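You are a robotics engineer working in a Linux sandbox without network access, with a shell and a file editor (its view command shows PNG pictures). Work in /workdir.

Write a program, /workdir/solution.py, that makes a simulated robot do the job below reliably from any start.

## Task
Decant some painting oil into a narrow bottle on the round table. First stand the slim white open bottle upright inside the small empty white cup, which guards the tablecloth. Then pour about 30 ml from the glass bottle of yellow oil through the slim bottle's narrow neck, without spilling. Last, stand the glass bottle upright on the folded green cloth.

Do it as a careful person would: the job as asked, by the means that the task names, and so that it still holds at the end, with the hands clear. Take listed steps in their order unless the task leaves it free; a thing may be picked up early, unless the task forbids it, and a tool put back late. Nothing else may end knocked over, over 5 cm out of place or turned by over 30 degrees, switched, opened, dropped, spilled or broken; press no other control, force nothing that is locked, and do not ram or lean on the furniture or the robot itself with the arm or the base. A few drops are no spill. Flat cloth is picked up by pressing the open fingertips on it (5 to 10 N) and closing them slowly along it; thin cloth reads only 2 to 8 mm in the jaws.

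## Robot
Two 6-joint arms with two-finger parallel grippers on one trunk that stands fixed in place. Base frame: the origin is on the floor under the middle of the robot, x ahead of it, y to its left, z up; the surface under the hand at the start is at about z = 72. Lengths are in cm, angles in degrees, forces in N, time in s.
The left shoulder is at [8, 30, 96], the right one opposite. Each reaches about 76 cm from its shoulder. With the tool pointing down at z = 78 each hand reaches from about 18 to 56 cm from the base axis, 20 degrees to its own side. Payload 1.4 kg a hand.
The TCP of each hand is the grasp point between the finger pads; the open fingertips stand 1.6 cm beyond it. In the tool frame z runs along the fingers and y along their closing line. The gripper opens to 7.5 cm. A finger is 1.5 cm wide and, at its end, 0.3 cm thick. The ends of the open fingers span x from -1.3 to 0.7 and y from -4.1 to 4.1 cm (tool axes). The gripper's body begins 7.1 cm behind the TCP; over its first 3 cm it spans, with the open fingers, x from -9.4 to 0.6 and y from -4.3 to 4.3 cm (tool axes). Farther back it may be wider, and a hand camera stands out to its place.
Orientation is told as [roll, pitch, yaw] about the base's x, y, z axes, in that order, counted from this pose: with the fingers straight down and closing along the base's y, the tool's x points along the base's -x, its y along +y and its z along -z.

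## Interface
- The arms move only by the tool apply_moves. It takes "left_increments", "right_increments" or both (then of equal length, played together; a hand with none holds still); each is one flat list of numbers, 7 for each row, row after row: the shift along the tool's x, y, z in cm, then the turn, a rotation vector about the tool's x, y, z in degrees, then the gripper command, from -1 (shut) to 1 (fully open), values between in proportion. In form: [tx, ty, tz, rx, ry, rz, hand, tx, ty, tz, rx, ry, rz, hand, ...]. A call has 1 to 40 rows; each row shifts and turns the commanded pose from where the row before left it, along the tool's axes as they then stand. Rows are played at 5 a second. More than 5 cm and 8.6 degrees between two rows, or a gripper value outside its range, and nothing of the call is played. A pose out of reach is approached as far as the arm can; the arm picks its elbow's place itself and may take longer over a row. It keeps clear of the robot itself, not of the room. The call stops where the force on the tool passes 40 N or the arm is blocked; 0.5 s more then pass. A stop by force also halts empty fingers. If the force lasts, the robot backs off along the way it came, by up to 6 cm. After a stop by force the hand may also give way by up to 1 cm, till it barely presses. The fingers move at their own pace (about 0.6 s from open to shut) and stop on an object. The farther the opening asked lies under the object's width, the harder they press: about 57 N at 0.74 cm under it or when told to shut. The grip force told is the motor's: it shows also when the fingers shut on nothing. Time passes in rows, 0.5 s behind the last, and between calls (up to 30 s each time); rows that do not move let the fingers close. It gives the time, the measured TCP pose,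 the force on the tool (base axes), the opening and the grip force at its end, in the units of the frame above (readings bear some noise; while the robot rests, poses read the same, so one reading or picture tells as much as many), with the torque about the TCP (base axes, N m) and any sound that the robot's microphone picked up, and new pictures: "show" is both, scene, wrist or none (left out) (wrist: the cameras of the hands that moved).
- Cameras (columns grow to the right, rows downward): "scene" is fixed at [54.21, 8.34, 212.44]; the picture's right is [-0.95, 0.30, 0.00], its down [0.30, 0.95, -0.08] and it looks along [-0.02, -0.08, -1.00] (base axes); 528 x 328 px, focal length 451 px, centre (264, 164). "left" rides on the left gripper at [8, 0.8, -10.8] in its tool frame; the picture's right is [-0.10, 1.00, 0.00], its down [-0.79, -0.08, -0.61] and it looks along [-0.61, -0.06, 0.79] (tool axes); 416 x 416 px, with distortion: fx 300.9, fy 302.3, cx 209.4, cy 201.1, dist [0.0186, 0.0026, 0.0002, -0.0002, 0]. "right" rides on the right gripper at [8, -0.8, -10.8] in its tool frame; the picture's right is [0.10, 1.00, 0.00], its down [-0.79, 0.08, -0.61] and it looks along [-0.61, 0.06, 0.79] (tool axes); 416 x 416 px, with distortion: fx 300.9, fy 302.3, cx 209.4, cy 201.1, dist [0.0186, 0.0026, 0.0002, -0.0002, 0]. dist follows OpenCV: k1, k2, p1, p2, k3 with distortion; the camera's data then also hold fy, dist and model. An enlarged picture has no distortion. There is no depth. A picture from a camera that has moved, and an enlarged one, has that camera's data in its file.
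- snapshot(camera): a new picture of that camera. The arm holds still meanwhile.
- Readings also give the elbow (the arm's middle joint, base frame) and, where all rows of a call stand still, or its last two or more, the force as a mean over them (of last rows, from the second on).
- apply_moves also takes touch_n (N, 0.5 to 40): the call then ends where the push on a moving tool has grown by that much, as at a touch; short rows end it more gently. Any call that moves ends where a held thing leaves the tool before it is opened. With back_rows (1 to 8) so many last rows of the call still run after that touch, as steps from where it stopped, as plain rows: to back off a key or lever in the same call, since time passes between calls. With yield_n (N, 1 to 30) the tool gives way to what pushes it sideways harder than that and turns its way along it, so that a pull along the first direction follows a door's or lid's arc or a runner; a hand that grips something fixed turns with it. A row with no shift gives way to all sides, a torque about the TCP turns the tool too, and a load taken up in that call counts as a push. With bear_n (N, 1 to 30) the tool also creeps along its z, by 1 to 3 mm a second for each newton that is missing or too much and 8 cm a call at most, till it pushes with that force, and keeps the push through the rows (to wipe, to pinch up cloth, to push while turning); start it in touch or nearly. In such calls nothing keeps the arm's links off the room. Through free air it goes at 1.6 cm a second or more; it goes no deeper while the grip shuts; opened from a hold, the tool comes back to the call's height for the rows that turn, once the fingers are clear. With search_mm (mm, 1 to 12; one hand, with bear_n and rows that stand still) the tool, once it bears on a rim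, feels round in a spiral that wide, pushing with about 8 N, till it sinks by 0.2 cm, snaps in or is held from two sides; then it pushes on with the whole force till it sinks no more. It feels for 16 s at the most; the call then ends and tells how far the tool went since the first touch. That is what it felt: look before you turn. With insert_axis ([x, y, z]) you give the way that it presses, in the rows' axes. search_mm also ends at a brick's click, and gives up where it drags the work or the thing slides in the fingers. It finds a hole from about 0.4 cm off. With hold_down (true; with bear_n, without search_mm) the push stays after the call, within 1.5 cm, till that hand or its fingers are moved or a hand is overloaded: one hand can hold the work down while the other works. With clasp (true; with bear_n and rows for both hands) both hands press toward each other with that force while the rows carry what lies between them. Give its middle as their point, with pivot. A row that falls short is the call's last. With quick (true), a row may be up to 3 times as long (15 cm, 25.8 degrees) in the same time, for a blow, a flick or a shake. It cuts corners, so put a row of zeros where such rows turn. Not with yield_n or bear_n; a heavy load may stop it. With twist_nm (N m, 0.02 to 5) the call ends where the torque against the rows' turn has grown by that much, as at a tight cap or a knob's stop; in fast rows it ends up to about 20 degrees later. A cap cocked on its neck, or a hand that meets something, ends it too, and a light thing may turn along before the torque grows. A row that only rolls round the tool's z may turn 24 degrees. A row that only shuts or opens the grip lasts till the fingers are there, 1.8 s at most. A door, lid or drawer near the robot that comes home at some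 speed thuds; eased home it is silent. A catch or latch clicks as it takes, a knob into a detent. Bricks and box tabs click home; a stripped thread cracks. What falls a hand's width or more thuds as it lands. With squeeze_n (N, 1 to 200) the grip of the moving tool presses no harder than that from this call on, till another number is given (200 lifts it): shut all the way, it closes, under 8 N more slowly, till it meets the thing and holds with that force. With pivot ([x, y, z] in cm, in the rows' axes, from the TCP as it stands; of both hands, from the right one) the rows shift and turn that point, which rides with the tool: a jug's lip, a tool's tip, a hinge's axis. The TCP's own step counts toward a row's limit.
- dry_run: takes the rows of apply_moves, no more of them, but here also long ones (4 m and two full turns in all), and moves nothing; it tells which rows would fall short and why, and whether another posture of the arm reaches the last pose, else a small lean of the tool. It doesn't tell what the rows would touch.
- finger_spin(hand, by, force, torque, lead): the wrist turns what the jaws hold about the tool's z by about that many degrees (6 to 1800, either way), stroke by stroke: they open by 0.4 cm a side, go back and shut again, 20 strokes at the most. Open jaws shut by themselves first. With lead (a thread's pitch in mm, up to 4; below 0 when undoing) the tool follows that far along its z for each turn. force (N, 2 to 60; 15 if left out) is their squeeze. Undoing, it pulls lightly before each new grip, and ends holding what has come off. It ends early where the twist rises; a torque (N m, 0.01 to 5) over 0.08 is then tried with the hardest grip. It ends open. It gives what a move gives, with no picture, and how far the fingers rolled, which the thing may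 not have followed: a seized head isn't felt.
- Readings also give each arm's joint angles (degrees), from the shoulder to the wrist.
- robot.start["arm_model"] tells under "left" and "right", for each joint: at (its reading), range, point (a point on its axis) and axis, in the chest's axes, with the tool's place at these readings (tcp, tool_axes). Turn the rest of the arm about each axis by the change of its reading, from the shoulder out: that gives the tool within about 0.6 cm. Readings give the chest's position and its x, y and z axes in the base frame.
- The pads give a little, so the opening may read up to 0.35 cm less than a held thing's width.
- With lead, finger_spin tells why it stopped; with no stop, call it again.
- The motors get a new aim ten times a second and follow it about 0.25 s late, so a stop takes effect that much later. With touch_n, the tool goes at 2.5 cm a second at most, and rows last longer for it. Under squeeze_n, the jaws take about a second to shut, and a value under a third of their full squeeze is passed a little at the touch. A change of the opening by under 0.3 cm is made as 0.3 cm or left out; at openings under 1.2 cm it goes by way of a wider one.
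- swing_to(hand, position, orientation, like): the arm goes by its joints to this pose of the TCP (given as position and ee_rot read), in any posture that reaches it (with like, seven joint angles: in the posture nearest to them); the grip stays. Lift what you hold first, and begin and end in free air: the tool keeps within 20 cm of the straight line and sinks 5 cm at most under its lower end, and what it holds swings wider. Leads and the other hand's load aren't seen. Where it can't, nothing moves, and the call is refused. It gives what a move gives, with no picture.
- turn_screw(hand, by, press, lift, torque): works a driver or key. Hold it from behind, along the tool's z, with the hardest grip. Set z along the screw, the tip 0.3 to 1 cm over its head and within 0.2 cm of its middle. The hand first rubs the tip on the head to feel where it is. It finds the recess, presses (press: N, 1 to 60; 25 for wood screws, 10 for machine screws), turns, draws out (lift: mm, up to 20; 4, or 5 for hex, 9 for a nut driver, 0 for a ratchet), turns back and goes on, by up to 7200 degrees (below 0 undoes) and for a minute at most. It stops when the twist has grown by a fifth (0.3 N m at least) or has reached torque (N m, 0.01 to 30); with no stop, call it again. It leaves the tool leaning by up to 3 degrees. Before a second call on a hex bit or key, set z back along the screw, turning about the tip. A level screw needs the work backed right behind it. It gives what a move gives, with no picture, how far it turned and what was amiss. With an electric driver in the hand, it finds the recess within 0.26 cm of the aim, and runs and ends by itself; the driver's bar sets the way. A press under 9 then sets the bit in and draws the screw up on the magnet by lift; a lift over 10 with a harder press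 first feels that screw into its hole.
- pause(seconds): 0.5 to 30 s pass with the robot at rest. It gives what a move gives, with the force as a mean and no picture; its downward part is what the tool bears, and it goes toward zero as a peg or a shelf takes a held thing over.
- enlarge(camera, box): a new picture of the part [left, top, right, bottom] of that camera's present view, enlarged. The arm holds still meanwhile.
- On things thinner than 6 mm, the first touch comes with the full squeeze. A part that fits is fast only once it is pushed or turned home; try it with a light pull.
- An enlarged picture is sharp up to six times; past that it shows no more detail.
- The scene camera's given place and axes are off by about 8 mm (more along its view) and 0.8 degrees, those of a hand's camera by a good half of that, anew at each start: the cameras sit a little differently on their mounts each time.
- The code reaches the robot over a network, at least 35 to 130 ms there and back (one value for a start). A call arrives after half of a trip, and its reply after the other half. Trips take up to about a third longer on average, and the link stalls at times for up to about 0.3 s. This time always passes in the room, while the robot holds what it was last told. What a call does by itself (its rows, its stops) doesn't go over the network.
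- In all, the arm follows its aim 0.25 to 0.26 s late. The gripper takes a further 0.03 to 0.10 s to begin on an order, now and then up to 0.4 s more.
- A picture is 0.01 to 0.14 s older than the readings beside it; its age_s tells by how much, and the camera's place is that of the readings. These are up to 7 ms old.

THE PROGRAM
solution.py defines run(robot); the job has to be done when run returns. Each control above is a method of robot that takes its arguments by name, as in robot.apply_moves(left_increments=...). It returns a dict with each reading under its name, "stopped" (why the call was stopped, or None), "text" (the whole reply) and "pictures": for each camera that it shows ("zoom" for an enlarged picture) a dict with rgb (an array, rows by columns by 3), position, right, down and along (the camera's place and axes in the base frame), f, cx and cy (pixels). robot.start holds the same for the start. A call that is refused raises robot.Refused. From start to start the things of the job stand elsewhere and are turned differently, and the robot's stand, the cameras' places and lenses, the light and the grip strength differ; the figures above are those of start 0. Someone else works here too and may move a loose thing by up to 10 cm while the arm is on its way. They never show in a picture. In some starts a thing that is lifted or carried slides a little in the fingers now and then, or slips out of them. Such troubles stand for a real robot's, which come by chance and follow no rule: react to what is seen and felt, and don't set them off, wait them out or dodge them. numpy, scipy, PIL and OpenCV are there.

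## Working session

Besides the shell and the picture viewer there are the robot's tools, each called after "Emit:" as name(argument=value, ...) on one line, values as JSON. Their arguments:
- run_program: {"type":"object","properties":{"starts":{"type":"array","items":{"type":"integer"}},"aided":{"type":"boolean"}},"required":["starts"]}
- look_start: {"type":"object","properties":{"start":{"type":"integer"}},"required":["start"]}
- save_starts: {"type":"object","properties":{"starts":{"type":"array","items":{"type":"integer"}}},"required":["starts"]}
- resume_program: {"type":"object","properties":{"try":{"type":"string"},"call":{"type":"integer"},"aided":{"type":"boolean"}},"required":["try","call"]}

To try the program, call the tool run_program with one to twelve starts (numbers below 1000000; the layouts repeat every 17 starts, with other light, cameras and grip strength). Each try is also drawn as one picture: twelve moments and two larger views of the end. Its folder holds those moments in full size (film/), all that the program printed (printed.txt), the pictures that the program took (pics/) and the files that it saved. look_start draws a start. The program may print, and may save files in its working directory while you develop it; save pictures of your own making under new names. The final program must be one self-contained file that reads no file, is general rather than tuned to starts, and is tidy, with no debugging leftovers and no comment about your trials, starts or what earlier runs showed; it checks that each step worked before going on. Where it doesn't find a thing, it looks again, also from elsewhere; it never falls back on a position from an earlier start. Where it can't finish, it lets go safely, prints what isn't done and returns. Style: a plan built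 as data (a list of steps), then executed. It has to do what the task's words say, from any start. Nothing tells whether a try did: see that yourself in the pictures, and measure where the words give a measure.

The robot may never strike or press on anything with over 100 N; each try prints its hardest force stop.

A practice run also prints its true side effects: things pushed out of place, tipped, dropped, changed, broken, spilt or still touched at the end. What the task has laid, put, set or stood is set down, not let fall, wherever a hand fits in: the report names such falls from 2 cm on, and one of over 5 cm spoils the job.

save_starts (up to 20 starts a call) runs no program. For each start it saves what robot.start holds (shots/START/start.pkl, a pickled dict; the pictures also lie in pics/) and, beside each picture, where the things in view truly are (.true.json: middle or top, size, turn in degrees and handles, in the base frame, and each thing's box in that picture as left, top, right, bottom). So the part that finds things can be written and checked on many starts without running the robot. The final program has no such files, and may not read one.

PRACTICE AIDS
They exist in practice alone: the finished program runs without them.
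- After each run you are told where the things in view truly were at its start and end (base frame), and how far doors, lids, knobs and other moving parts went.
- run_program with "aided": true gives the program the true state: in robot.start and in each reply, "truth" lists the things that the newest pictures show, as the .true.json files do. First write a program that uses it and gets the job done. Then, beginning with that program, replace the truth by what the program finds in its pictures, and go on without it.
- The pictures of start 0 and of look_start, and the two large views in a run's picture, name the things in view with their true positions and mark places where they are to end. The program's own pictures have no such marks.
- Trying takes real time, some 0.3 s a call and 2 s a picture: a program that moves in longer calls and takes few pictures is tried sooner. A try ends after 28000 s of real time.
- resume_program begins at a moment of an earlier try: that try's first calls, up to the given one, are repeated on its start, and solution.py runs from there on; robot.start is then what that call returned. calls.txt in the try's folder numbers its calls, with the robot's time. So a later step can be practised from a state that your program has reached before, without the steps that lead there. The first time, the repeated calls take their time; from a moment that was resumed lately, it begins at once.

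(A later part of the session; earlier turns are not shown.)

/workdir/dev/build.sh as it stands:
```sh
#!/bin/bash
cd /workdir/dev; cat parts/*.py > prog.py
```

```bash
cd /workdir/dev; cat harness.py; cat t_harness.py; cat stub.py; wc -l parts/*.py
```

```text
"""Runs prog.run with logging: trace.txt (text), trace.pkl (pictures and arguments), ov/*.png (overlays)."""
import pickle,os,sys,time,traceback
import prog
from prog import *
from draw import overlay
np.set_printoptions(suppress=True,linewidth=220,precision=2)
NAMES={SLIM:'empty var',CUP:'mixing',OIL:'linseed',CLOTH:'folded',NECK:'empty var',COLLAR:'linseed',BAND:'linseed',RIM:'mixing'}
class Proxy:
    Refused=None
    def __init__(s,r):
        s.r=r;s.start=r.start;s.Refused=r.Refused;s.truth={};s.n=0;s.clock=0;s.note(r.start)
    def note(s,rep):
        s.clock=rep.get('clock',s.clock)
        for t in rep.get('truth') or []:
            if 'centre' in t and t['name'].startswith(tuple(NAMES.values())):
                o=s.truth.get(t['name']);s.truth[t['name']]=t
                held=[a.held for a in ARMS if a.held]
                if o and not any(t['name'].startswith(NAMES[h]) for h in held):
                    d=np.subtract(t['centre'],o['centre'])
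                    if np.linalg.norm(d)>0.5 or abs(t.get('tilt',0)-o.get('tilt',0))>3: log('MOVED',t['name'],np.array(o['centre']),'->',np.array(t['centre']),'tilt',t.get('tilt'))
    def T(s,th):
        t=[t for k,t in s.truth.items() if k.startswith(NAMES[th])];return t[0] if t else None
    def __getattr__(s,k):
        f=getattr(s.r,k)
        def g(**kw):
            rep=f(**kw);s.n+=1;s.note(rep)
            if k not in KEYS: KEYS.add(k);log('KEYS',k,'right_position' in rep,'left_position' in rep,rep.get('right_ee_rot'))
            extra=[l for l in rep['text'].split('\n') if any(w in l for w in('reach','stopped','sound','heard','thud'))]
            if extra: log('   TEXT',*extra)
            return rep
        return g
KEYS=set();SC=[];LAST=[None];HELD=set();LOG=[];REC=[];ARMS=[];P=None
def log(*a): LOG.append('%d t%.0f '%((P.n,P.clock) if P else (0,0))+' '.join(('%.2f'%x if isinstance(x,float) else str(x)) for x in a))
def wrap(cls,name):
    def deco(f):
        old=getattr(cls,name);setattr(cls,name,lambda *a,**k:f(old,*a,**k))
    return deco
DONE=False
def install():
    @wrap(View,'__init__')
    def _(old,s,picture,correction=Pose()):
        old(s,picture,correction);LAST[0]=s;s.pic=picture;s.corr=correction;s.n=P.n;s.marks=[];REC.append(dict(n=P.n,pic=picture,corr=(correction.p,correction.R),marks=s.marks,truth=dict(P.truth)))
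    @wrap(View,'fit')
    def _(old,s,*a,**k):
        s.lastfit=old(s,*a,**k);s.fits=getattr(s,'fits',[])+[s.lastfit];return s.lastfit
    @wrap(View,'match')
    def _(old,s,*a,**k):
        r=old(s,*a,**k);s.lastscore=r.max();return r
    @wrap(View,'locate')
    def _(old,s,thing,expected,pivot,spread,*axes):
        s.fits=[];f=None
        try: f=old(s,thing,expected,pivot,spread,*axes);return f
        finally:
            f=f or max(s.fits,key=lambda x:x.quality);key=[k for k,v in vars(prog).items() if v is thing][0]
            s.marks.append(dict(thing=key,expected=(expected.p,expected.R),pivot=pivot,spread=spread,axes=axes,seen=(f.seen.p,f.seen.R),q=f.quality,score=s.lastscore))
            t=P.T(thing);tr=''
            if t and thing in(SLIM,CUP,OIL,RIM): tr='true-place %s'%(np.array([*t['centre'][:2],t['foot_top_z'][0]])-f.place)
            log('  see',key,'sc',float(s.lastscore),'q',float(f.quality),'(%s)'%' '.join('%.2f'%x.quality for x in s.fits),'d',f.place-expected.p,'lean',turn_vector(f.seen.R@expected.R.T).round(1),tr)
    @wrap(Arm,'__init__')
    def _(old,s,*a):
        old(s,*a);ARMS.append(s);log('mount',s.side,s.mount.p)
    @wrap(Arm,'follow')
    def _(old,s,path,learn=True):
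        try: return old(s,path,learn)
        finally: log(s.side[0],len(path),'at',s.pose.p.round(1),'err',s.pose.p-s.pose_at(path[-1]).p,'dq',(s.joints(s.pose)-path[-1]).round(1),'sl %.0f'%s.slack(path[-1]),'op',s.opening,*(('T',np.array(P.T(s.held)['centre']),P.T(s.held).get('tilt')) if s.held and P.T(s.held) else ()))
    @wrap(Arm,'close_on')
    def _(old,s,*a):
        try: return old(s,*a)
        finally: log('GRIP',s.opening,s.grasp and s.grasp.inverse().p,'bend',turn_vector(s.bend.R))
    def where(s):
        return ['%s %s%s'%(t.name[:4],s.places[t][:2].round(1),'e%s'%(np.array(P.T(t)['centre'][:2])-s.places[t][:2]).round(1) if P.T(t) else '') for t in s.loose() if t in s.places]
    @wrap(Table,'_search')
    def _(old,s,view,thing,*a):
        r=old(s,view,thing,*a);SC.append('%.2f'%r[0]);view.marks.append(dict(spot=r[1]-a[1],name=[k for k,v in vars(prog).items() if v is thing][0]));return r
    for nm in('survey','watch'):
        @wrap(Table,nm)
        def _(old,s,nm=nm):
            SC.clear()
            try: old(s)
            finally: log(nm,*SC,*where(s))
    prog.PLAN[1]=prog.PLAN[1]._replace(act=Table.survey)
    @wrap(Job,'check_cloth')
    def _(old,s):
        try: old(s)
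        finally:
            pts=grid(s.places[CLOTH]-s.offset,(X,18,1),(Y,18,1));a,b=(v.sample(v.maps['green'],pts) for v in (s.views[CLOTH],LAST[0]))
            log('CLOTH changed',int(np.sum(a*b<-0.6)),'green',int(np.sum(b>0.5)),'true',P.T(CLOTH) and np.subtract(P.T(CLOTH)['centre'],P.T(OIL)['centre']));LAST[0].marks.append(dict(spot=s.places[CLOTH]-s.offset,name='CLOTH'))
    @wrap(Arm,'view')
    def _(old,s,frame=None):
        v=old(s,frame);t=s.held and P.T(s.held)
        if t and frame is None:
            h=(s.load.inverse()@np.array(t['centre']))-s.held.height/2*UP;log('  inhand true-own',h,'tilt',t['tilt'],'own %.0f'%s.load.tilt)
        return v
    oldt=prog.track_slim
    def ts(arm,view):
        E=arm.load;oldt(arm,view);f=view.lastfit;log('  flanks q',float(f.quality),'foot',(f.seen.p-E.p)@E.R,'d',(f.place-E.p)@E.R)
    prog.track_slim=ts
    @wrap(Arm,'hold_at')
    def _(old,s,pose):
        g=s.grasp;old(s,pose)
        if g is not None and s.held in HELD:
            d=s.grasp.inverse().p-g.inverse().p
            if np.linalg.norm(d)>0.3 or g.angle_to(s.grasp)>2: log('SLID',s.held.name,d,float(g.angle_to(s.grasp)))
        HELD.add(s.held)
    @wrap(Pour,'aim')
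    def _(old,s,*a):
        r=old(s,*a);B=s.arm.load;F=turn(s.course*UP);t,m=P.T(OIL),P.T(SLIM);tr=''
        if t and m:
            Bt=Pose(R=turn(bearing(B.R[:,2])*UP)@turn(t['tilt']*Y));Bt=Bt.moved(np.array(t['centre'])-Bt.at(7.15));tr='true %s tilt %s'%((lip_of(Bt)-m['centre']-7.5*UP)@F,t['tilt'])
        log('AIM gap',(lip_of(B)-s.mouth)@F,'tilt %.1f'%B.tilt,'mouth',s.mouth,tr);return r
    oldl=prog.oil_level
    def lvl(view,b):
        r=oldl(view,b);view.marks.append(dict(level=r,bottle=(b.p,b.R)));return r
    prog.oil_level=lvl
    @wrap(Pour,'gauge')
    def _(old,s):
        r=old(s);t=s.arm.load.tilt;L=LAST[0].marks[-1]['level'];log('GAUGE tilt %.1f level %.2f head %.2f V %.1f'%(t,L,L-brim(t),r),'off',s.collar_offset,'poured %.1f'%(s.full-r) if s.full else '');return r
    @wrap(Pour,'approach')
    def _(old,s):
        log('STANCE',s.course,s.twist,s.first_tilt,'watch',s.watcher.pose@s.watcher.lens-s.table.places[SLIM]-15*UP);return old(s)
    prog.print=lambda *a:(log('##',*a),print(*a) if ':' in a[0] or a[0].startswith('done') else 0)
def run(robot):
    global P,DONE
    P=Proxy(robot);LOG.clear();REC.clear();ARMS.clear();HELD.clear()
    if not DONE:
        install();DONE=True
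        if os.path.exists('/workdir/dev/extra.py'): exec(open('/workdir/dev/extra.py').read(),globals())
    try: prog.run(P)
    except Exception: log(traceback.format_exc());print(traceback.format_exc()[-300:])
    finally:
        open('trace.txt','w').write('\n'.join(LOG)+'\n');pickle.dump(REC,open('trace.pkl','wb'))
import pickle,json,os,harness
os.chdir('/tmp')
class R:
    start=pickle.load(open('/workdir/shots/0/start.pkl','rb'));Refused=KeyError
    j=json.load(open('/workdir/shots/0/pics/000_scene.true.json'));start['truth']=j if isinstance(j,list) else j['things']
    def snapshot(s,camera): return dict(s.start,text='')
    def apply_moves(s,**k): raise SystemExit(print('reached first move',harness.LOG))
harness.run(R())
import sys
sys.path.insert(0,'/workdir/dev')
from harness import run
  117 parts/a_geometry.py
  166 parts/b_things.py
  158 parts/c_vision.py
  250 parts/d_arm.py
  227 parts/e_table.py
  203 parts/f_pour.py
  269 parts/g_job.py
 1390 total
```

```bash
cd /workdir/dev; sed -i "s/if k.startswith(NAMES\[th\])\]/if k.startswith(NAMES.get(th,'?'))]/" harness.py; ./build.sh; python t_harness.py; ls extra.py; cat prog.py | sed -n 1,450p
```

```text
reached first move ['0 t0   see FINGERS sc 0.97 q 0.99 (0.19 0.99) d [ 0.42  0.52 -0.37] lean [ 0. -0. -0.] ', '0 t0 mount left [ 0.41 -0.52 -0.37]', '0 t0   see FINGERS sc 0.98 q 0.99 (0.64 0.99) d [-0.34 -0.52  0.7 ] lean [-0. -0.  0.] ', '0 t0 mount right [-0.34  0.52  0.69]', '0 t0 ## find the things', '1 t0 KEYS snapshot True True [-0.3, 0.1, 0.0]', '1 t0 survey 0.63 0.81 0.92 0.85 oil  [45.5  9.5]e[ 1.1 -0.2] cup [58.5 11.5]e[ 0.9 -0.2] slim [68. 18.]e[0.7 0. ] gree [ 53. -10.]e[ 1.2 -0.3]', '1 t0 ## pick up the slim bottle']
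"""Stand the slim bottle in the cup, pour 30 ml of oil into it, stand the oil bottle on the cloth.

Lengths are in cm, angles in degrees and volumes in ml; places are in the robot's base frame.
"""
import math
from collections import Counter
from contextlib import suppress
from dataclasses import dataclass
from itertools import product
from typing import Callable, NamedTuple

import cv2
import numpy as np
from scipy import ndimage
from scipy.spatial.distance import cdist

X, Y, UP = np.eye(3)
TABLE = 72.0
DOSE = 30.0


class Trouble(Exception):
    """Something did not go as it should have."""


class OutOfReach(Trouble):
    """The arm has no posture for what is asked."""


# ---------------------------------------------------------------- geometry

def unit(v):
    return v / (np.linalg.norm(v, axis=-1, keepdims=True) + 1e-12)


def sin(angle):
    return math.sin(math.radians(angle))


def cos(angle):
    return math.cos(math.radians(angle))


def heading(angle):
    return np.array([cos(angle), sin(angle), 0.0])


def bearing(v):
    return math.degrees(math.atan2(v[1], v[0]))


def elevation(v):
    return math.degrees(math.atan2(v[2], math.hypot(v[0], v[1])))


def apart(a, b):
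    """Level distance between places."""
    return np.hypot(a[..., 0] - b[0], a[..., 1] - b[1])


def turn(vector):
    return cv2.Rodrigues(np.radians(np.asarray(vector, float)))[0]


def turn_vector(matrix):
    return np.degrees(cv2.Rodrigues(matrix)[0].ravel())


def ramp(value, low, high):
    return np.clip((value - low) / (high - low), 0, 1)


class Pose:
    """A place p with axes R. A thing's pose has its origin at the foot and z along its axis."""

    def __init__(self, p=(0, 0, 0), R=np.eye(3)):
        self.p, self.R = np.asarray(p, float), R

    def __matmul__(self, other):
        if isinstance(other, Pose):
            return Pose(self @ other.p, self.R @ other.R)
        return self.p + other @ self.R.T

    def inverse(self):
        return Pose(-self.p @ self.R, self.R.T)

    def moved(self, shift):
        return Pose(self.p + shift, self.R)

    def turned(self, vector, pivot):
        R = turn(vector)
        return Pose(pivot + R @ (self.p - pivot), R @ self.R)

    def at(self, height):
        return self.p + height * self.R[:, 2]

    @property
    def tilt(self):
        return math.degrees(math.acos(np.clip(self.R[2, 2], -1, 1)))

    def angle_to(self, other):
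        return np.linalg.norm(turn_vector(self.R.T @ other.R))

    def path_to(self, other, stride, swing):
        """Poses on the straight way to another one, at most stride cm and swing degrees apart."""
        shift, vector = other.p - self.p, turn_vector(self.R.T @ other.R)
        n = int(max(np.linalg.norm(shift) / stride, np.linalg.norm(vector) / swing)) + 1
        return [Pose(self.p + shift * k / n, self.R @ turn(vector * k / n)) for k in range(1, n + 1)]


def backed(pose, distance):
    return pose.moved(-distance * pose.R[:, 2])


def hand_axes(yaw, pitch, roll=0.0):
    """Tool axes with the fingers raised by pitch from straight down, toward the heading yaw."""
    return turn(yaw * UP) @ turn(-pitch * Y) @ turn(roll * X) @ np.diag([-1.0, 1.0, -1.0])


# ---------------------------------------------------------------- shapes

class Side(NamedTuple):
    """The two flanks of a cone's section, from radius r0 at height h0 to r1 at h1."""
    r0: float
    h0: float
    r1: float
    h1: float
    weight: float = 1.0

    def trace(self, eye):
        n = max(2, round((self.h1 - self.h0) / 0.45))
        share = np.tile((np.arange(n) + 0.5) / n, 2)
        r, h = self.r0 + share * (self.r1 - self.r0), self.h0 + share * (self.h1 - self.h0)
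        slope = (self.r1 - self.r0) / (self.h1 - self.h0)
        graze = (r + slope * (eye[:, 2:] - h)) / (np.hypot(eye[:, :1], eye[:, 1:2]) + 1e-6)
        angle = np.arctan2(eye[:, 1:2], eye[:, :1]) + np.repeat([1, -1], n) * np.arccos(np.clip(graze, -1, 1))
        radial = np.stack([np.cos(angle), np.sin(angle), 0 * angle], -1)
        points = r[:, None] * radial + h[:, None] * UP
        along = (UP + slope * radial) * (self.h1 - self.h0) / n
        return points, along, radial - slope * UP, self.weight * (np.abs(graze) < 1)


class Ring(NamedTuple):
    """A circle: the 'top' or 'foot' edge of a solid, the 'upper' or 'lower' edge of a band,
    the edge of a 'hole', or a 'flat' circle."""
    r: float
    h: float
    kind: str
    weight: float = 1.0

    def trace(self, eye):
        n = 36
        angle = np.arange(n) * 2 * np.pi / n
        radial = np.stack([np.cos(angle), np.sin(angle), 0 * angle], -1)
        facing = eye @ radial.T > self.r
        far = np.hypot(eye[:, :1], eye[:, 1:2]) + 1e-6
        rise = np.repeat((eye[:, 2:] - self.h) / far, n, 1)
        seen, outward = {
            "top": (facing != (rise > 0), radial + UP),
            "foot": (facing == (rise > 0), radial - UP),
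            "upper": (facing, UP),
            "lower": (facing, -UP),
            "hole": (rise > np.minimum(0.3, far / 70), -radial),
            "flat": (rise > 0, radial),
        }[self.kind]
        along = np.cross(UP, radial) * 2 * np.pi * self.r / n
        spread = np.zeros((len(eye), n, 1))
        return spread + self.r * radial + self.h * UP, spread + along, spread + outward, self.weight * seen


class Crease(NamedTuple):
    """A straight edge, with a direction that leads out of the body."""
    start: tuple
    end: tuple
    outward: tuple

    def trace(self, eye):
        n = 12
        along = np.subtract(self.end, self.start) / n
        spread = np.zeros((len(eye), n, 1))
        points = spread + self.start + (np.arange(n)[:, None] + 0.5) * along
        return points, spread + along, spread + self.outward, np.ones((len(eye), n))


class Shape(NamedTuple):
    """Edges, and the profile (radius, height) of the body that may lie before or behind them."""
    edges: tuple
    profile: tuple = ()

    def outline(self, eye):
        """For eyes in the thing's own frame: points on the edges, their outward normals square
        to the line of sight, and the visible length of edge that each point stands for."""
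        traces = []
        for edge in self.edges:
            points, along, outward, weight = edge.trace(eye)
            across = np.cross(unit(points - eye[:, None]), along)
            normals = unit(across) * np.sign(np.sum(across * outward, -1, keepdims=True))
            length = weight * np.linalg.norm(across, axis=-1)
            if self.profile and getattr(edge, "kind", "") != "hole":
                length = length * self._misses_body(eye[:, None], points + 0.1 * normals - eye[:, None])
            traces.append((points, normals, length))
        return (np.concatenate(part, 1) for part in zip(*traces))

    def _misses_body(self, eye, rays):
        radii, heights = zip(*self.profile)
        nearest = -np.sum(eye[..., :2] * rays[..., :2], -1) / (np.sum(rays[..., :2] ** 2, -1) + 1e-9)
        clear = True
        for share in [nearest] + [(h - eye[..., 2]) / (rays[..., 2] + 1e-9) for h in heights]:
            x, y, h = np.moveaxis(eye + share[..., None] * rays, -1, 0)
            clear = clear & (np.hypot(x, y) > np.interp(h.round(4), heights, radii, left=-1, right=-1))
        return clear


class Cue(NamedTuple):
    """A colour map is high at depths inside a shape's outline and lower, by full, at beyond outside it."""
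    colour: str
    shape: Shape
    depths: tuple
    beyond: float = None
    full: float = 1.0


# ---------------------------------------------------------------- the things

@dataclass(frozen=True, eq=False)
class Thing:
    """A round thing: cues to search it by, the score that counts as found, and a shape to measure it by."""
    name: str
    radius: float
    height: float
    cues: tuple
    enough: float
    shape: Shape = None
    colours: tuple = ("light",)
    mass: float = 0.0
    squeeze: float = 0.0
    grip_height: float = 0.0


SLIM_HEIGHT, OIL_HEIGHT, COLLAR_HEIGHT, CUP_FLOOR = 15.0, 14.3, 12.1, 0.4
SLIM_PROFILE = ((1.42, 0.05), (1.47, 7.5), (1.47, 10.0), (1.47, 12.0), (1.06, 13.0), (1.06, SLIM_HEIGHT))
SLIM_HOLE = (Ring(0.93, SLIM_HEIGHT, "hole"),)
SLIM_UPPER = (Side(1.5, 7.5, 1.48, 12.0), Ring(1.47, 12.0, "top"), Side(1.47, 12.0, 1.06, 13.0),
              Side(1.06, 13.0, 1.06, SLIM_HEIGHT), Ring(1.06, SLIM_HEIGHT, "top"))
SLIM_WHOLE = (Ring(1.42, 0.05, "foot"), Side(1.48, 0.2, 1.5, 7.5)) + SLIM_UPPER
SLIM_FLANKS = Shape((Side(1.48, 0.5, 1.5, 8.0),))
CUP_SHAPE = Shape((Ring(2.85, 0.05, "foot"), Side(2.9, 0.2, 3.65, 7.0), Ring(3.65, 7.0, "top")),
                  ((2.85, 0.05), (3.65, 7.0)))
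RIM_SHAPE = Shape((Side(3.38, 4.5, 3.65, 7.0), Ring(3.65, 7.0, "top")), ((1.8, 0.0), (1.8, 20.0)))
COLLAR_EDGE = (Ring(1.48, 11.82, "foot"), Ring(1.48, 12.35, "top", 0.5))
COLLAR_BAND = (Ring(1.48, 11.82, "lower"), Ring(1.24, 12.45, "upper"))
COLLAR_FLANK = Shape((Ring(1.48, 11.82, "lower"), Side(1.48, 11.82, 1.48, 12.35), Ring(1.24, 12.45, "upper", 0.5)))
LABEL = (Ring(2.9, 1.6, "lower", 0.4), Side(2.9, 1.6, 2.9, 7.4, 0.4), Ring(2.9, 7.4, "upper", 0.4))
OIL_BODY = Shape((Ring(2.75, 0.4, "foot"), Side(2.85, 0.4, 2.85, 7.6), Ring(2.8, 7.6, "top")),
                 ((2.75, 0.4), (2.8, 7.6)))

SLIM = Thing("slim bottle", 1.5, SLIM_HEIGHT,
             (Cue("white", Shape(SLIM_WHOLE, SLIM_PROFILE), (0.5,), 0.6),
              Cue("light", Shape(SLIM_HOLE), (0.15,), 0.6, 0.06)),
             0.5, Shape(SLIM_WHOLE + SLIM_HOLE, SLIM_PROFILE), ("light", "warm"),
             mass=0.02, squeeze=20, grip_height=10.0)
NECK = Thing("slim bottle's neck", 1.5, SLIM_HEIGHT,
             (Cue("white", Shape(SLIM_UPPER, SLIM_PROFILE), (0.4,), 0.4),
              Cue("light", Shape(SLIM_HOLE), (0.08,), 0.3, 0.1)),
             0.2, Shape(SLIM_UPPER + SLIM_HOLE, SLIM_PROFILE), ("light", "warm"))
CUP = Thing("cup", 3.7, 7.0, (Cue("white", CUP_SHAPE, (0.4, 0.8, 2.0), 0.6),), 0.5, CUP_SHAPE)
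RIM = Thing("cup's rim", 3.7, 7.0, (Cue("white", RIM_SHAPE, (0.15,), 0.4),), 0.8, RIM_SHAPE)
OIL = Thing("oil bottle", 2.9, OIL_HEIGHT,
            (Cue("solid", OIL_BODY, (0.6,), 0.7),
             Cue("oil", Shape((Ring(2.0, 7.5, "top"), Ring(2.0, 7.5, "foot"))), (0.0,), None, 0.5),
             Cue("light", Shape(COLLAR_EDGE), (0.12,), 0.4, 0.2)),
            0.3, Shape(COLLAR_EDGE + COLLAR_BAND[1:] + LABEL), mass=0.32, squeeze=200, grip_height=7.1)
COLLAR = Thing("oil bottle's collar", 2.9, OIL_HEIGHT,
               (Cue("plain", Shape(COLLAR_BAND), (0.12,), 0.0),), 0.6, Shape(COLLAR_EDGE + COLLAR_BAND[1:]))
BAND = Thing("oil bottle's collar", 2.9, OIL_HEIGHT,
             (Cue("grey", Shape(COLLAR_BAND), (0.1, 0.25)), Cue("matte", COLLAR_FLANK, (0.07,), 0.07, 0.25)),
             0.8, COLLAR_FLANK, ("matte",))
CLOTH = Thing("green cloth", 11.0, 2.1,
              (Cue("green", Shape(tuple(Ring(r, 2.1, "flat") for r in (4, 7, 8))), (0.0,)),), 0.45)
FINGER_EDGES = Shape(tuple(edge for s in (1, -1) for edge in (
    Crease((0.7, 4.09 * s, 0.0), (0.7, 5.25 * s, -3.5), (0, s, 0)),
    Crease((-1.3, 3.75 * s, 0.6), (-4.7, 4.09 * s, -2.0), (0, -s, 0)))))
FINGERS = Thing("hand's fingers", 0.0, 0.0, (Cue("dark", FINGER_EDGES, (0.12,), 0.12, 0.1),), 0.5, FINGER_EDGES, ("dark",))


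# ---------------------------------------------------------------- pictures

class Sighting(NamedTuple):
    """seen is the pose as the camera has it; place is the foot's position with the camera's lean
    taken out; quality is the share of the outline that lies on edges."""
    seen: Pose
    place: np.ndarray
    quality: float


class View:
    """A picture with its camera and the colour maps that things are told by."""

    def __init__(self, picture, correction=Pose()):
        self.eye = correction @ np.array(picture["position"], float)
        self.axes = np.array([picture["right"], picture["down"], picture["along"]], float) @ correction.R.T
        self.focal = np.array([picture["f"], picture.get("fy", picture["f"])])
        self.centre = np.array([picture["cx"], picture["cy"]]) - 0.5
        self.bulge = picture.get("dist", (0.0,))[0]
        rgb = cv2.GaussianBlur(np.asarray(picture["rgb"], np.float32), (0, 0), 0.7) + 6
        r, g, b = cv2.split(rgb)
        self.size = np.array(r.shape[::-1])
        low, high = np.minimum(np.minimum(r, g), b), np.maximum(np.maximum(r, g), b)
        cyan = (g + b - 2 * r) / (g + b + 2 * r)
        tablecloth = (cyan > 0.17) & (b > g)
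        tint, shade = ((np.median(cyan[tablecloth]), np.median(r[tablecloth])) if tablecloth.mean() > 0.02
                       else (0.3, 60.0))
        solid = 1 - ramp(cyan / tint, 0.4, 0.7)
        white = ramp(low / shade, 1.05, 1.55) * ramp(low / high, 0.55, 0.7) * solid
        light = np.sqrt(low / 255)
        rough = ndimage.gaussian_gradient_magnitude(light, 1.0)
        disc = cv2.getStructuringElement(cv2.MORPH_ELLIPSE, (9, 9))
        matte = cv2.morphologyEx(light * (1 - 0.5 * ramp(high, 225, 245)), cv2.MORPH_OPEN, disc)
        self.maps = {
            "light": light,
            "red": np.sqrt(r / 255),
            "matte": matte,
            "grey": ramp(low / high, 0.65, 0.8) * ramp(matte, 0.5, 0.62),
            "dark": 1 - np.sqrt(high / 255),
            "solid": solid,
            "white": white,
            "plain": ramp(low / high, 0.65, 0.8) * ramp(low, 60, 90) * (1 - ramp(rough, 0.004, 0.02)),
            "oil": ramp((g - b) / (g + b), -0.06, 0.02) * (1 - white) * solid,
            "warm": 0.5 * (r - b) / (r + b + 20),
            "green": ramp((g - np.maximum(r, b)) / g, 0.1, 0.22) - (1 - solid) * (b > g),
        }

    def project(self, points):
        local = (points - self.eye) @ self.axes.T
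        xy = local[..., :2] / np.maximum(local[..., 2:], 0.1)
        return self.centre + self.focal * xy * (1 + self.bulge * np.sum(xy * xy, -1, keepdims=True))

    def frame(self, point, half):
        """The box of pixels that shows half cm around a place."""
        size = round(2 * half * self.focal[0] / np.linalg.norm(point - self.eye))
        corner = np.clip(np.round(self.project(point) - size / 2), 0, self.size - size)
        return [int(v) for v in (*corner, *(corner + size))]

    def sample(self, image, points):
        """The image's values at these places; nan outside the picture."""
        uv = self.project(points)
        return ndimage.map_coordinates(image, [uv[..., 1], uv[..., 0]], order=1, cval=np.nan)

    def match(self, thing, feet, R=np.eye(3)):
        """How well (0 to 1) the thing would explain the picture with its foot at each of these places."""
        cell = np.linalg.norm(self.eye - feet.mean(0)) / 25
        eyes, index = np.unique(np.round((self.eye - feet) @ R / cell), axis=0, return_inverse=True)
        scores = np.ones(len(feet))
        for cue in thing.cues:
            live = scores >= 0.3 * scores.max()
            outline = tuple(cue.shape.outline(cell * eyes))
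            points, normals, length = (part[:, outline[2].any(0)][index[live]] for part in outline)
            points, normals = feet[live, None] + points @ R.T, normals @ R.T
            value = np.mean([self.sample(self.maps[cue.colour], points - d * normals) for d in cue.depths], 0)
            if cue.beyond is not None:
                value -= self.sample(self.maps[cue.colour], points + cue.beyond * normals)
            whole, shown = length.sum(1), np.sum(length * np.isfinite(value), 1)
            mean = np.nansum(length * np.clip(value / cue.full, -0.5, 1), 1) / np.maximum(shown, 0.7 * whole + 1)
            scores[live] *= np.where(whole > 0, np.maximum(mean, 0.1), cue is not thing.cues[0])
            scores[~live] = 0
        return scores

    def locate(self, thing, expected, pivot, spread, *axes):
        """Measure a thing from where it is expected and from the best matches on a grid around there."""
        shifts = grid(np.zeros(3), *axes)
        scores = self.match(thing, expected.p + shifts, expected.R)
        top, reach = scores.max(), 1.5 * max(step for _, _, step in axes)
        across = np.cross(shifts, unit(expected.at(10) - self.eye))
        best = self.fit(thing.shape, expected, pivot, spread, reach, 0.0, thing.colours)
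        merit = best.quality - 0.05
        for handicap in (0.0, 0.05, 0.1, 0.1):
            k = scores.argmax()
            if scores[k] > 0.7 * top and merit < 0.97 - handicap:
                found = self.fit(thing.shape, expected, pivot, spread, reach, shifts[k], thing.colours)
                if found.quality - handicap > merit:
                    best, merit = found, found.quality - handicap
                scores[np.linalg.norm(across - across[k], axis=1) < reach] = 0
        if best.quality < (0.55 if top > 0.3 * thing.enough else 0.8):
            raise Trouble(f"the {thing.name} is not where it was expected")
        return best

    def fit(self, shape, expected, pivot, spread, reach, shift=0.0, colours=("light",)):
        """Pull an outline onto the picture's edges. The pose may shift from the expected one
        and lean about pivot; spread holds the likely size of each (x, y, z, lean)."""
        axis = np.concatenate([np.zeros(3), expected.R[:, 2]])
        prior = np.diag(np.array([*spread, spread[3], spread[3]], float) ** -2) + 1e4 * np.outer(axis, axis)
        state = np.concatenate([np.zeros(3) + shift, np.zeros(3)])
        pixel = np.linalg.norm(expected.at(10) - self.eye) / self.focal[0]
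        fine = max(0.06, 1.5 * pixel)
        for span in np.geomspace(max(reach, 2 * fine), 2 * fine, 6):
            pose = expected.moved(state[:3]).turned(state[3:], pivot)
            points, normals, length = (a[0] for a in shape.outline((pose.inverse() @ self.eye)[None]))
            points, normals = pose @ points, normals @ pose.R.T
            images = [cv2.GaussianBlur(self.maps[colour], (0, 0), max(0.5, span / pixel / 10)) for colour in colours]
            gaps, strength = self._nearest_edges(images, points, normals, span)
            shown = np.sum(length * np.isfinite(gaps))
            gaps = np.nan_to_num(gaps)
            slopes = np.hstack([normals, np.radians(np.cross(points - pivot, normals))])
            change = np.zeros(6)
            for _ in range(6):
                agree = 1 / (1 + ((gaps - slopes @ change) / (0.3 * span)) ** 2) ** 2
                weighted = slopes.T * length * strength * agree / (0.5 * fine) ** 2
                change = np.linalg.solve(weighted @ slopes + prior, weighted @ gaps - prior @ state)
            state += change
        close = np.abs(gaps - slopes @ change) < fine
        quality = np.sum(length * strength * close) / max(shown, 0.4 * length.sum(), 1e-6)
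        return Sighting(expected.moved(state[:3]).turned(state[3:], pivot), expected.p + state[:3], quality)

    def _nearest_edges(self, images, points, normals, span):
        """Along each normal: how far off one of the images falls most steeply, and how clearly (0 to 1)."""
        steps = np.linspace(-1.25, 1.25, 31) * span
        values = np.array([self.sample(image, points[:, None] + steps[:, None] * normals[:, None]) for image in images])
        fall = np.nan_to_num(values[..., :-4] - values[..., 4:])
        contrast, fall = np.abs(fall).max(0), np.maximum(fall, -0.35 * fall).max(0)
        steps, rows = steps[2:-2], np.arange(len(points))
        peak = (fall[:, 1:-1] >= fall[:, :-2]) & (fall[:, 1:-1] > fall[:, 2:])
        merit = peak * np.sqrt(fall[:, 1:-1]) * np.exp(-0.5 * (steps[1:-1] / (0.8 * span)) ** 2)
        k = merit.argmax(1) + 1
        before, top, after = fall[rows, k - 1], fall[rows, k], fall[rows, k + 1]
        nudge = np.clip(0.5 * (after - before) / (2 * top - before - after + 1e-9), -0.5, 0.5)
        gaps = np.where(np.isfinite(values[0]).all(1), steps[k] + nudge * (steps[1] - steps[0]), np.nan)
        return gaps, ramp(contrast[rows, k], 0.008, 0.04) * (merit.max(1) > 0) * np.isfinite(gaps)


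def grid(centre, *axes):
    """Places around centre; each axis is (direction, half width, step)."""
    places = np.array(centre, float)[None]
    for direction, half, step in axes:
        n = round(half / step)
        places = (places[:, None] + np.arange(-n, n + 1)[:, None] * step * direction).reshape(-1, 3)
    return places


def box(half, half_up, step):
    """The axes of a grid that lies square to the table."""
    return (X, half, step), (Y, half, step), (UP, half_up, step)


# ---------------------------------------------------------------- the arms

OPEN, SHUT = 1.0, -1.0
CAMERA_SLANT = 37.7     # the hand camera looks this far across the fingers' direction


def hand_spheres(half_opening):ls: cannot access 'extra.py': No such file or directory
```

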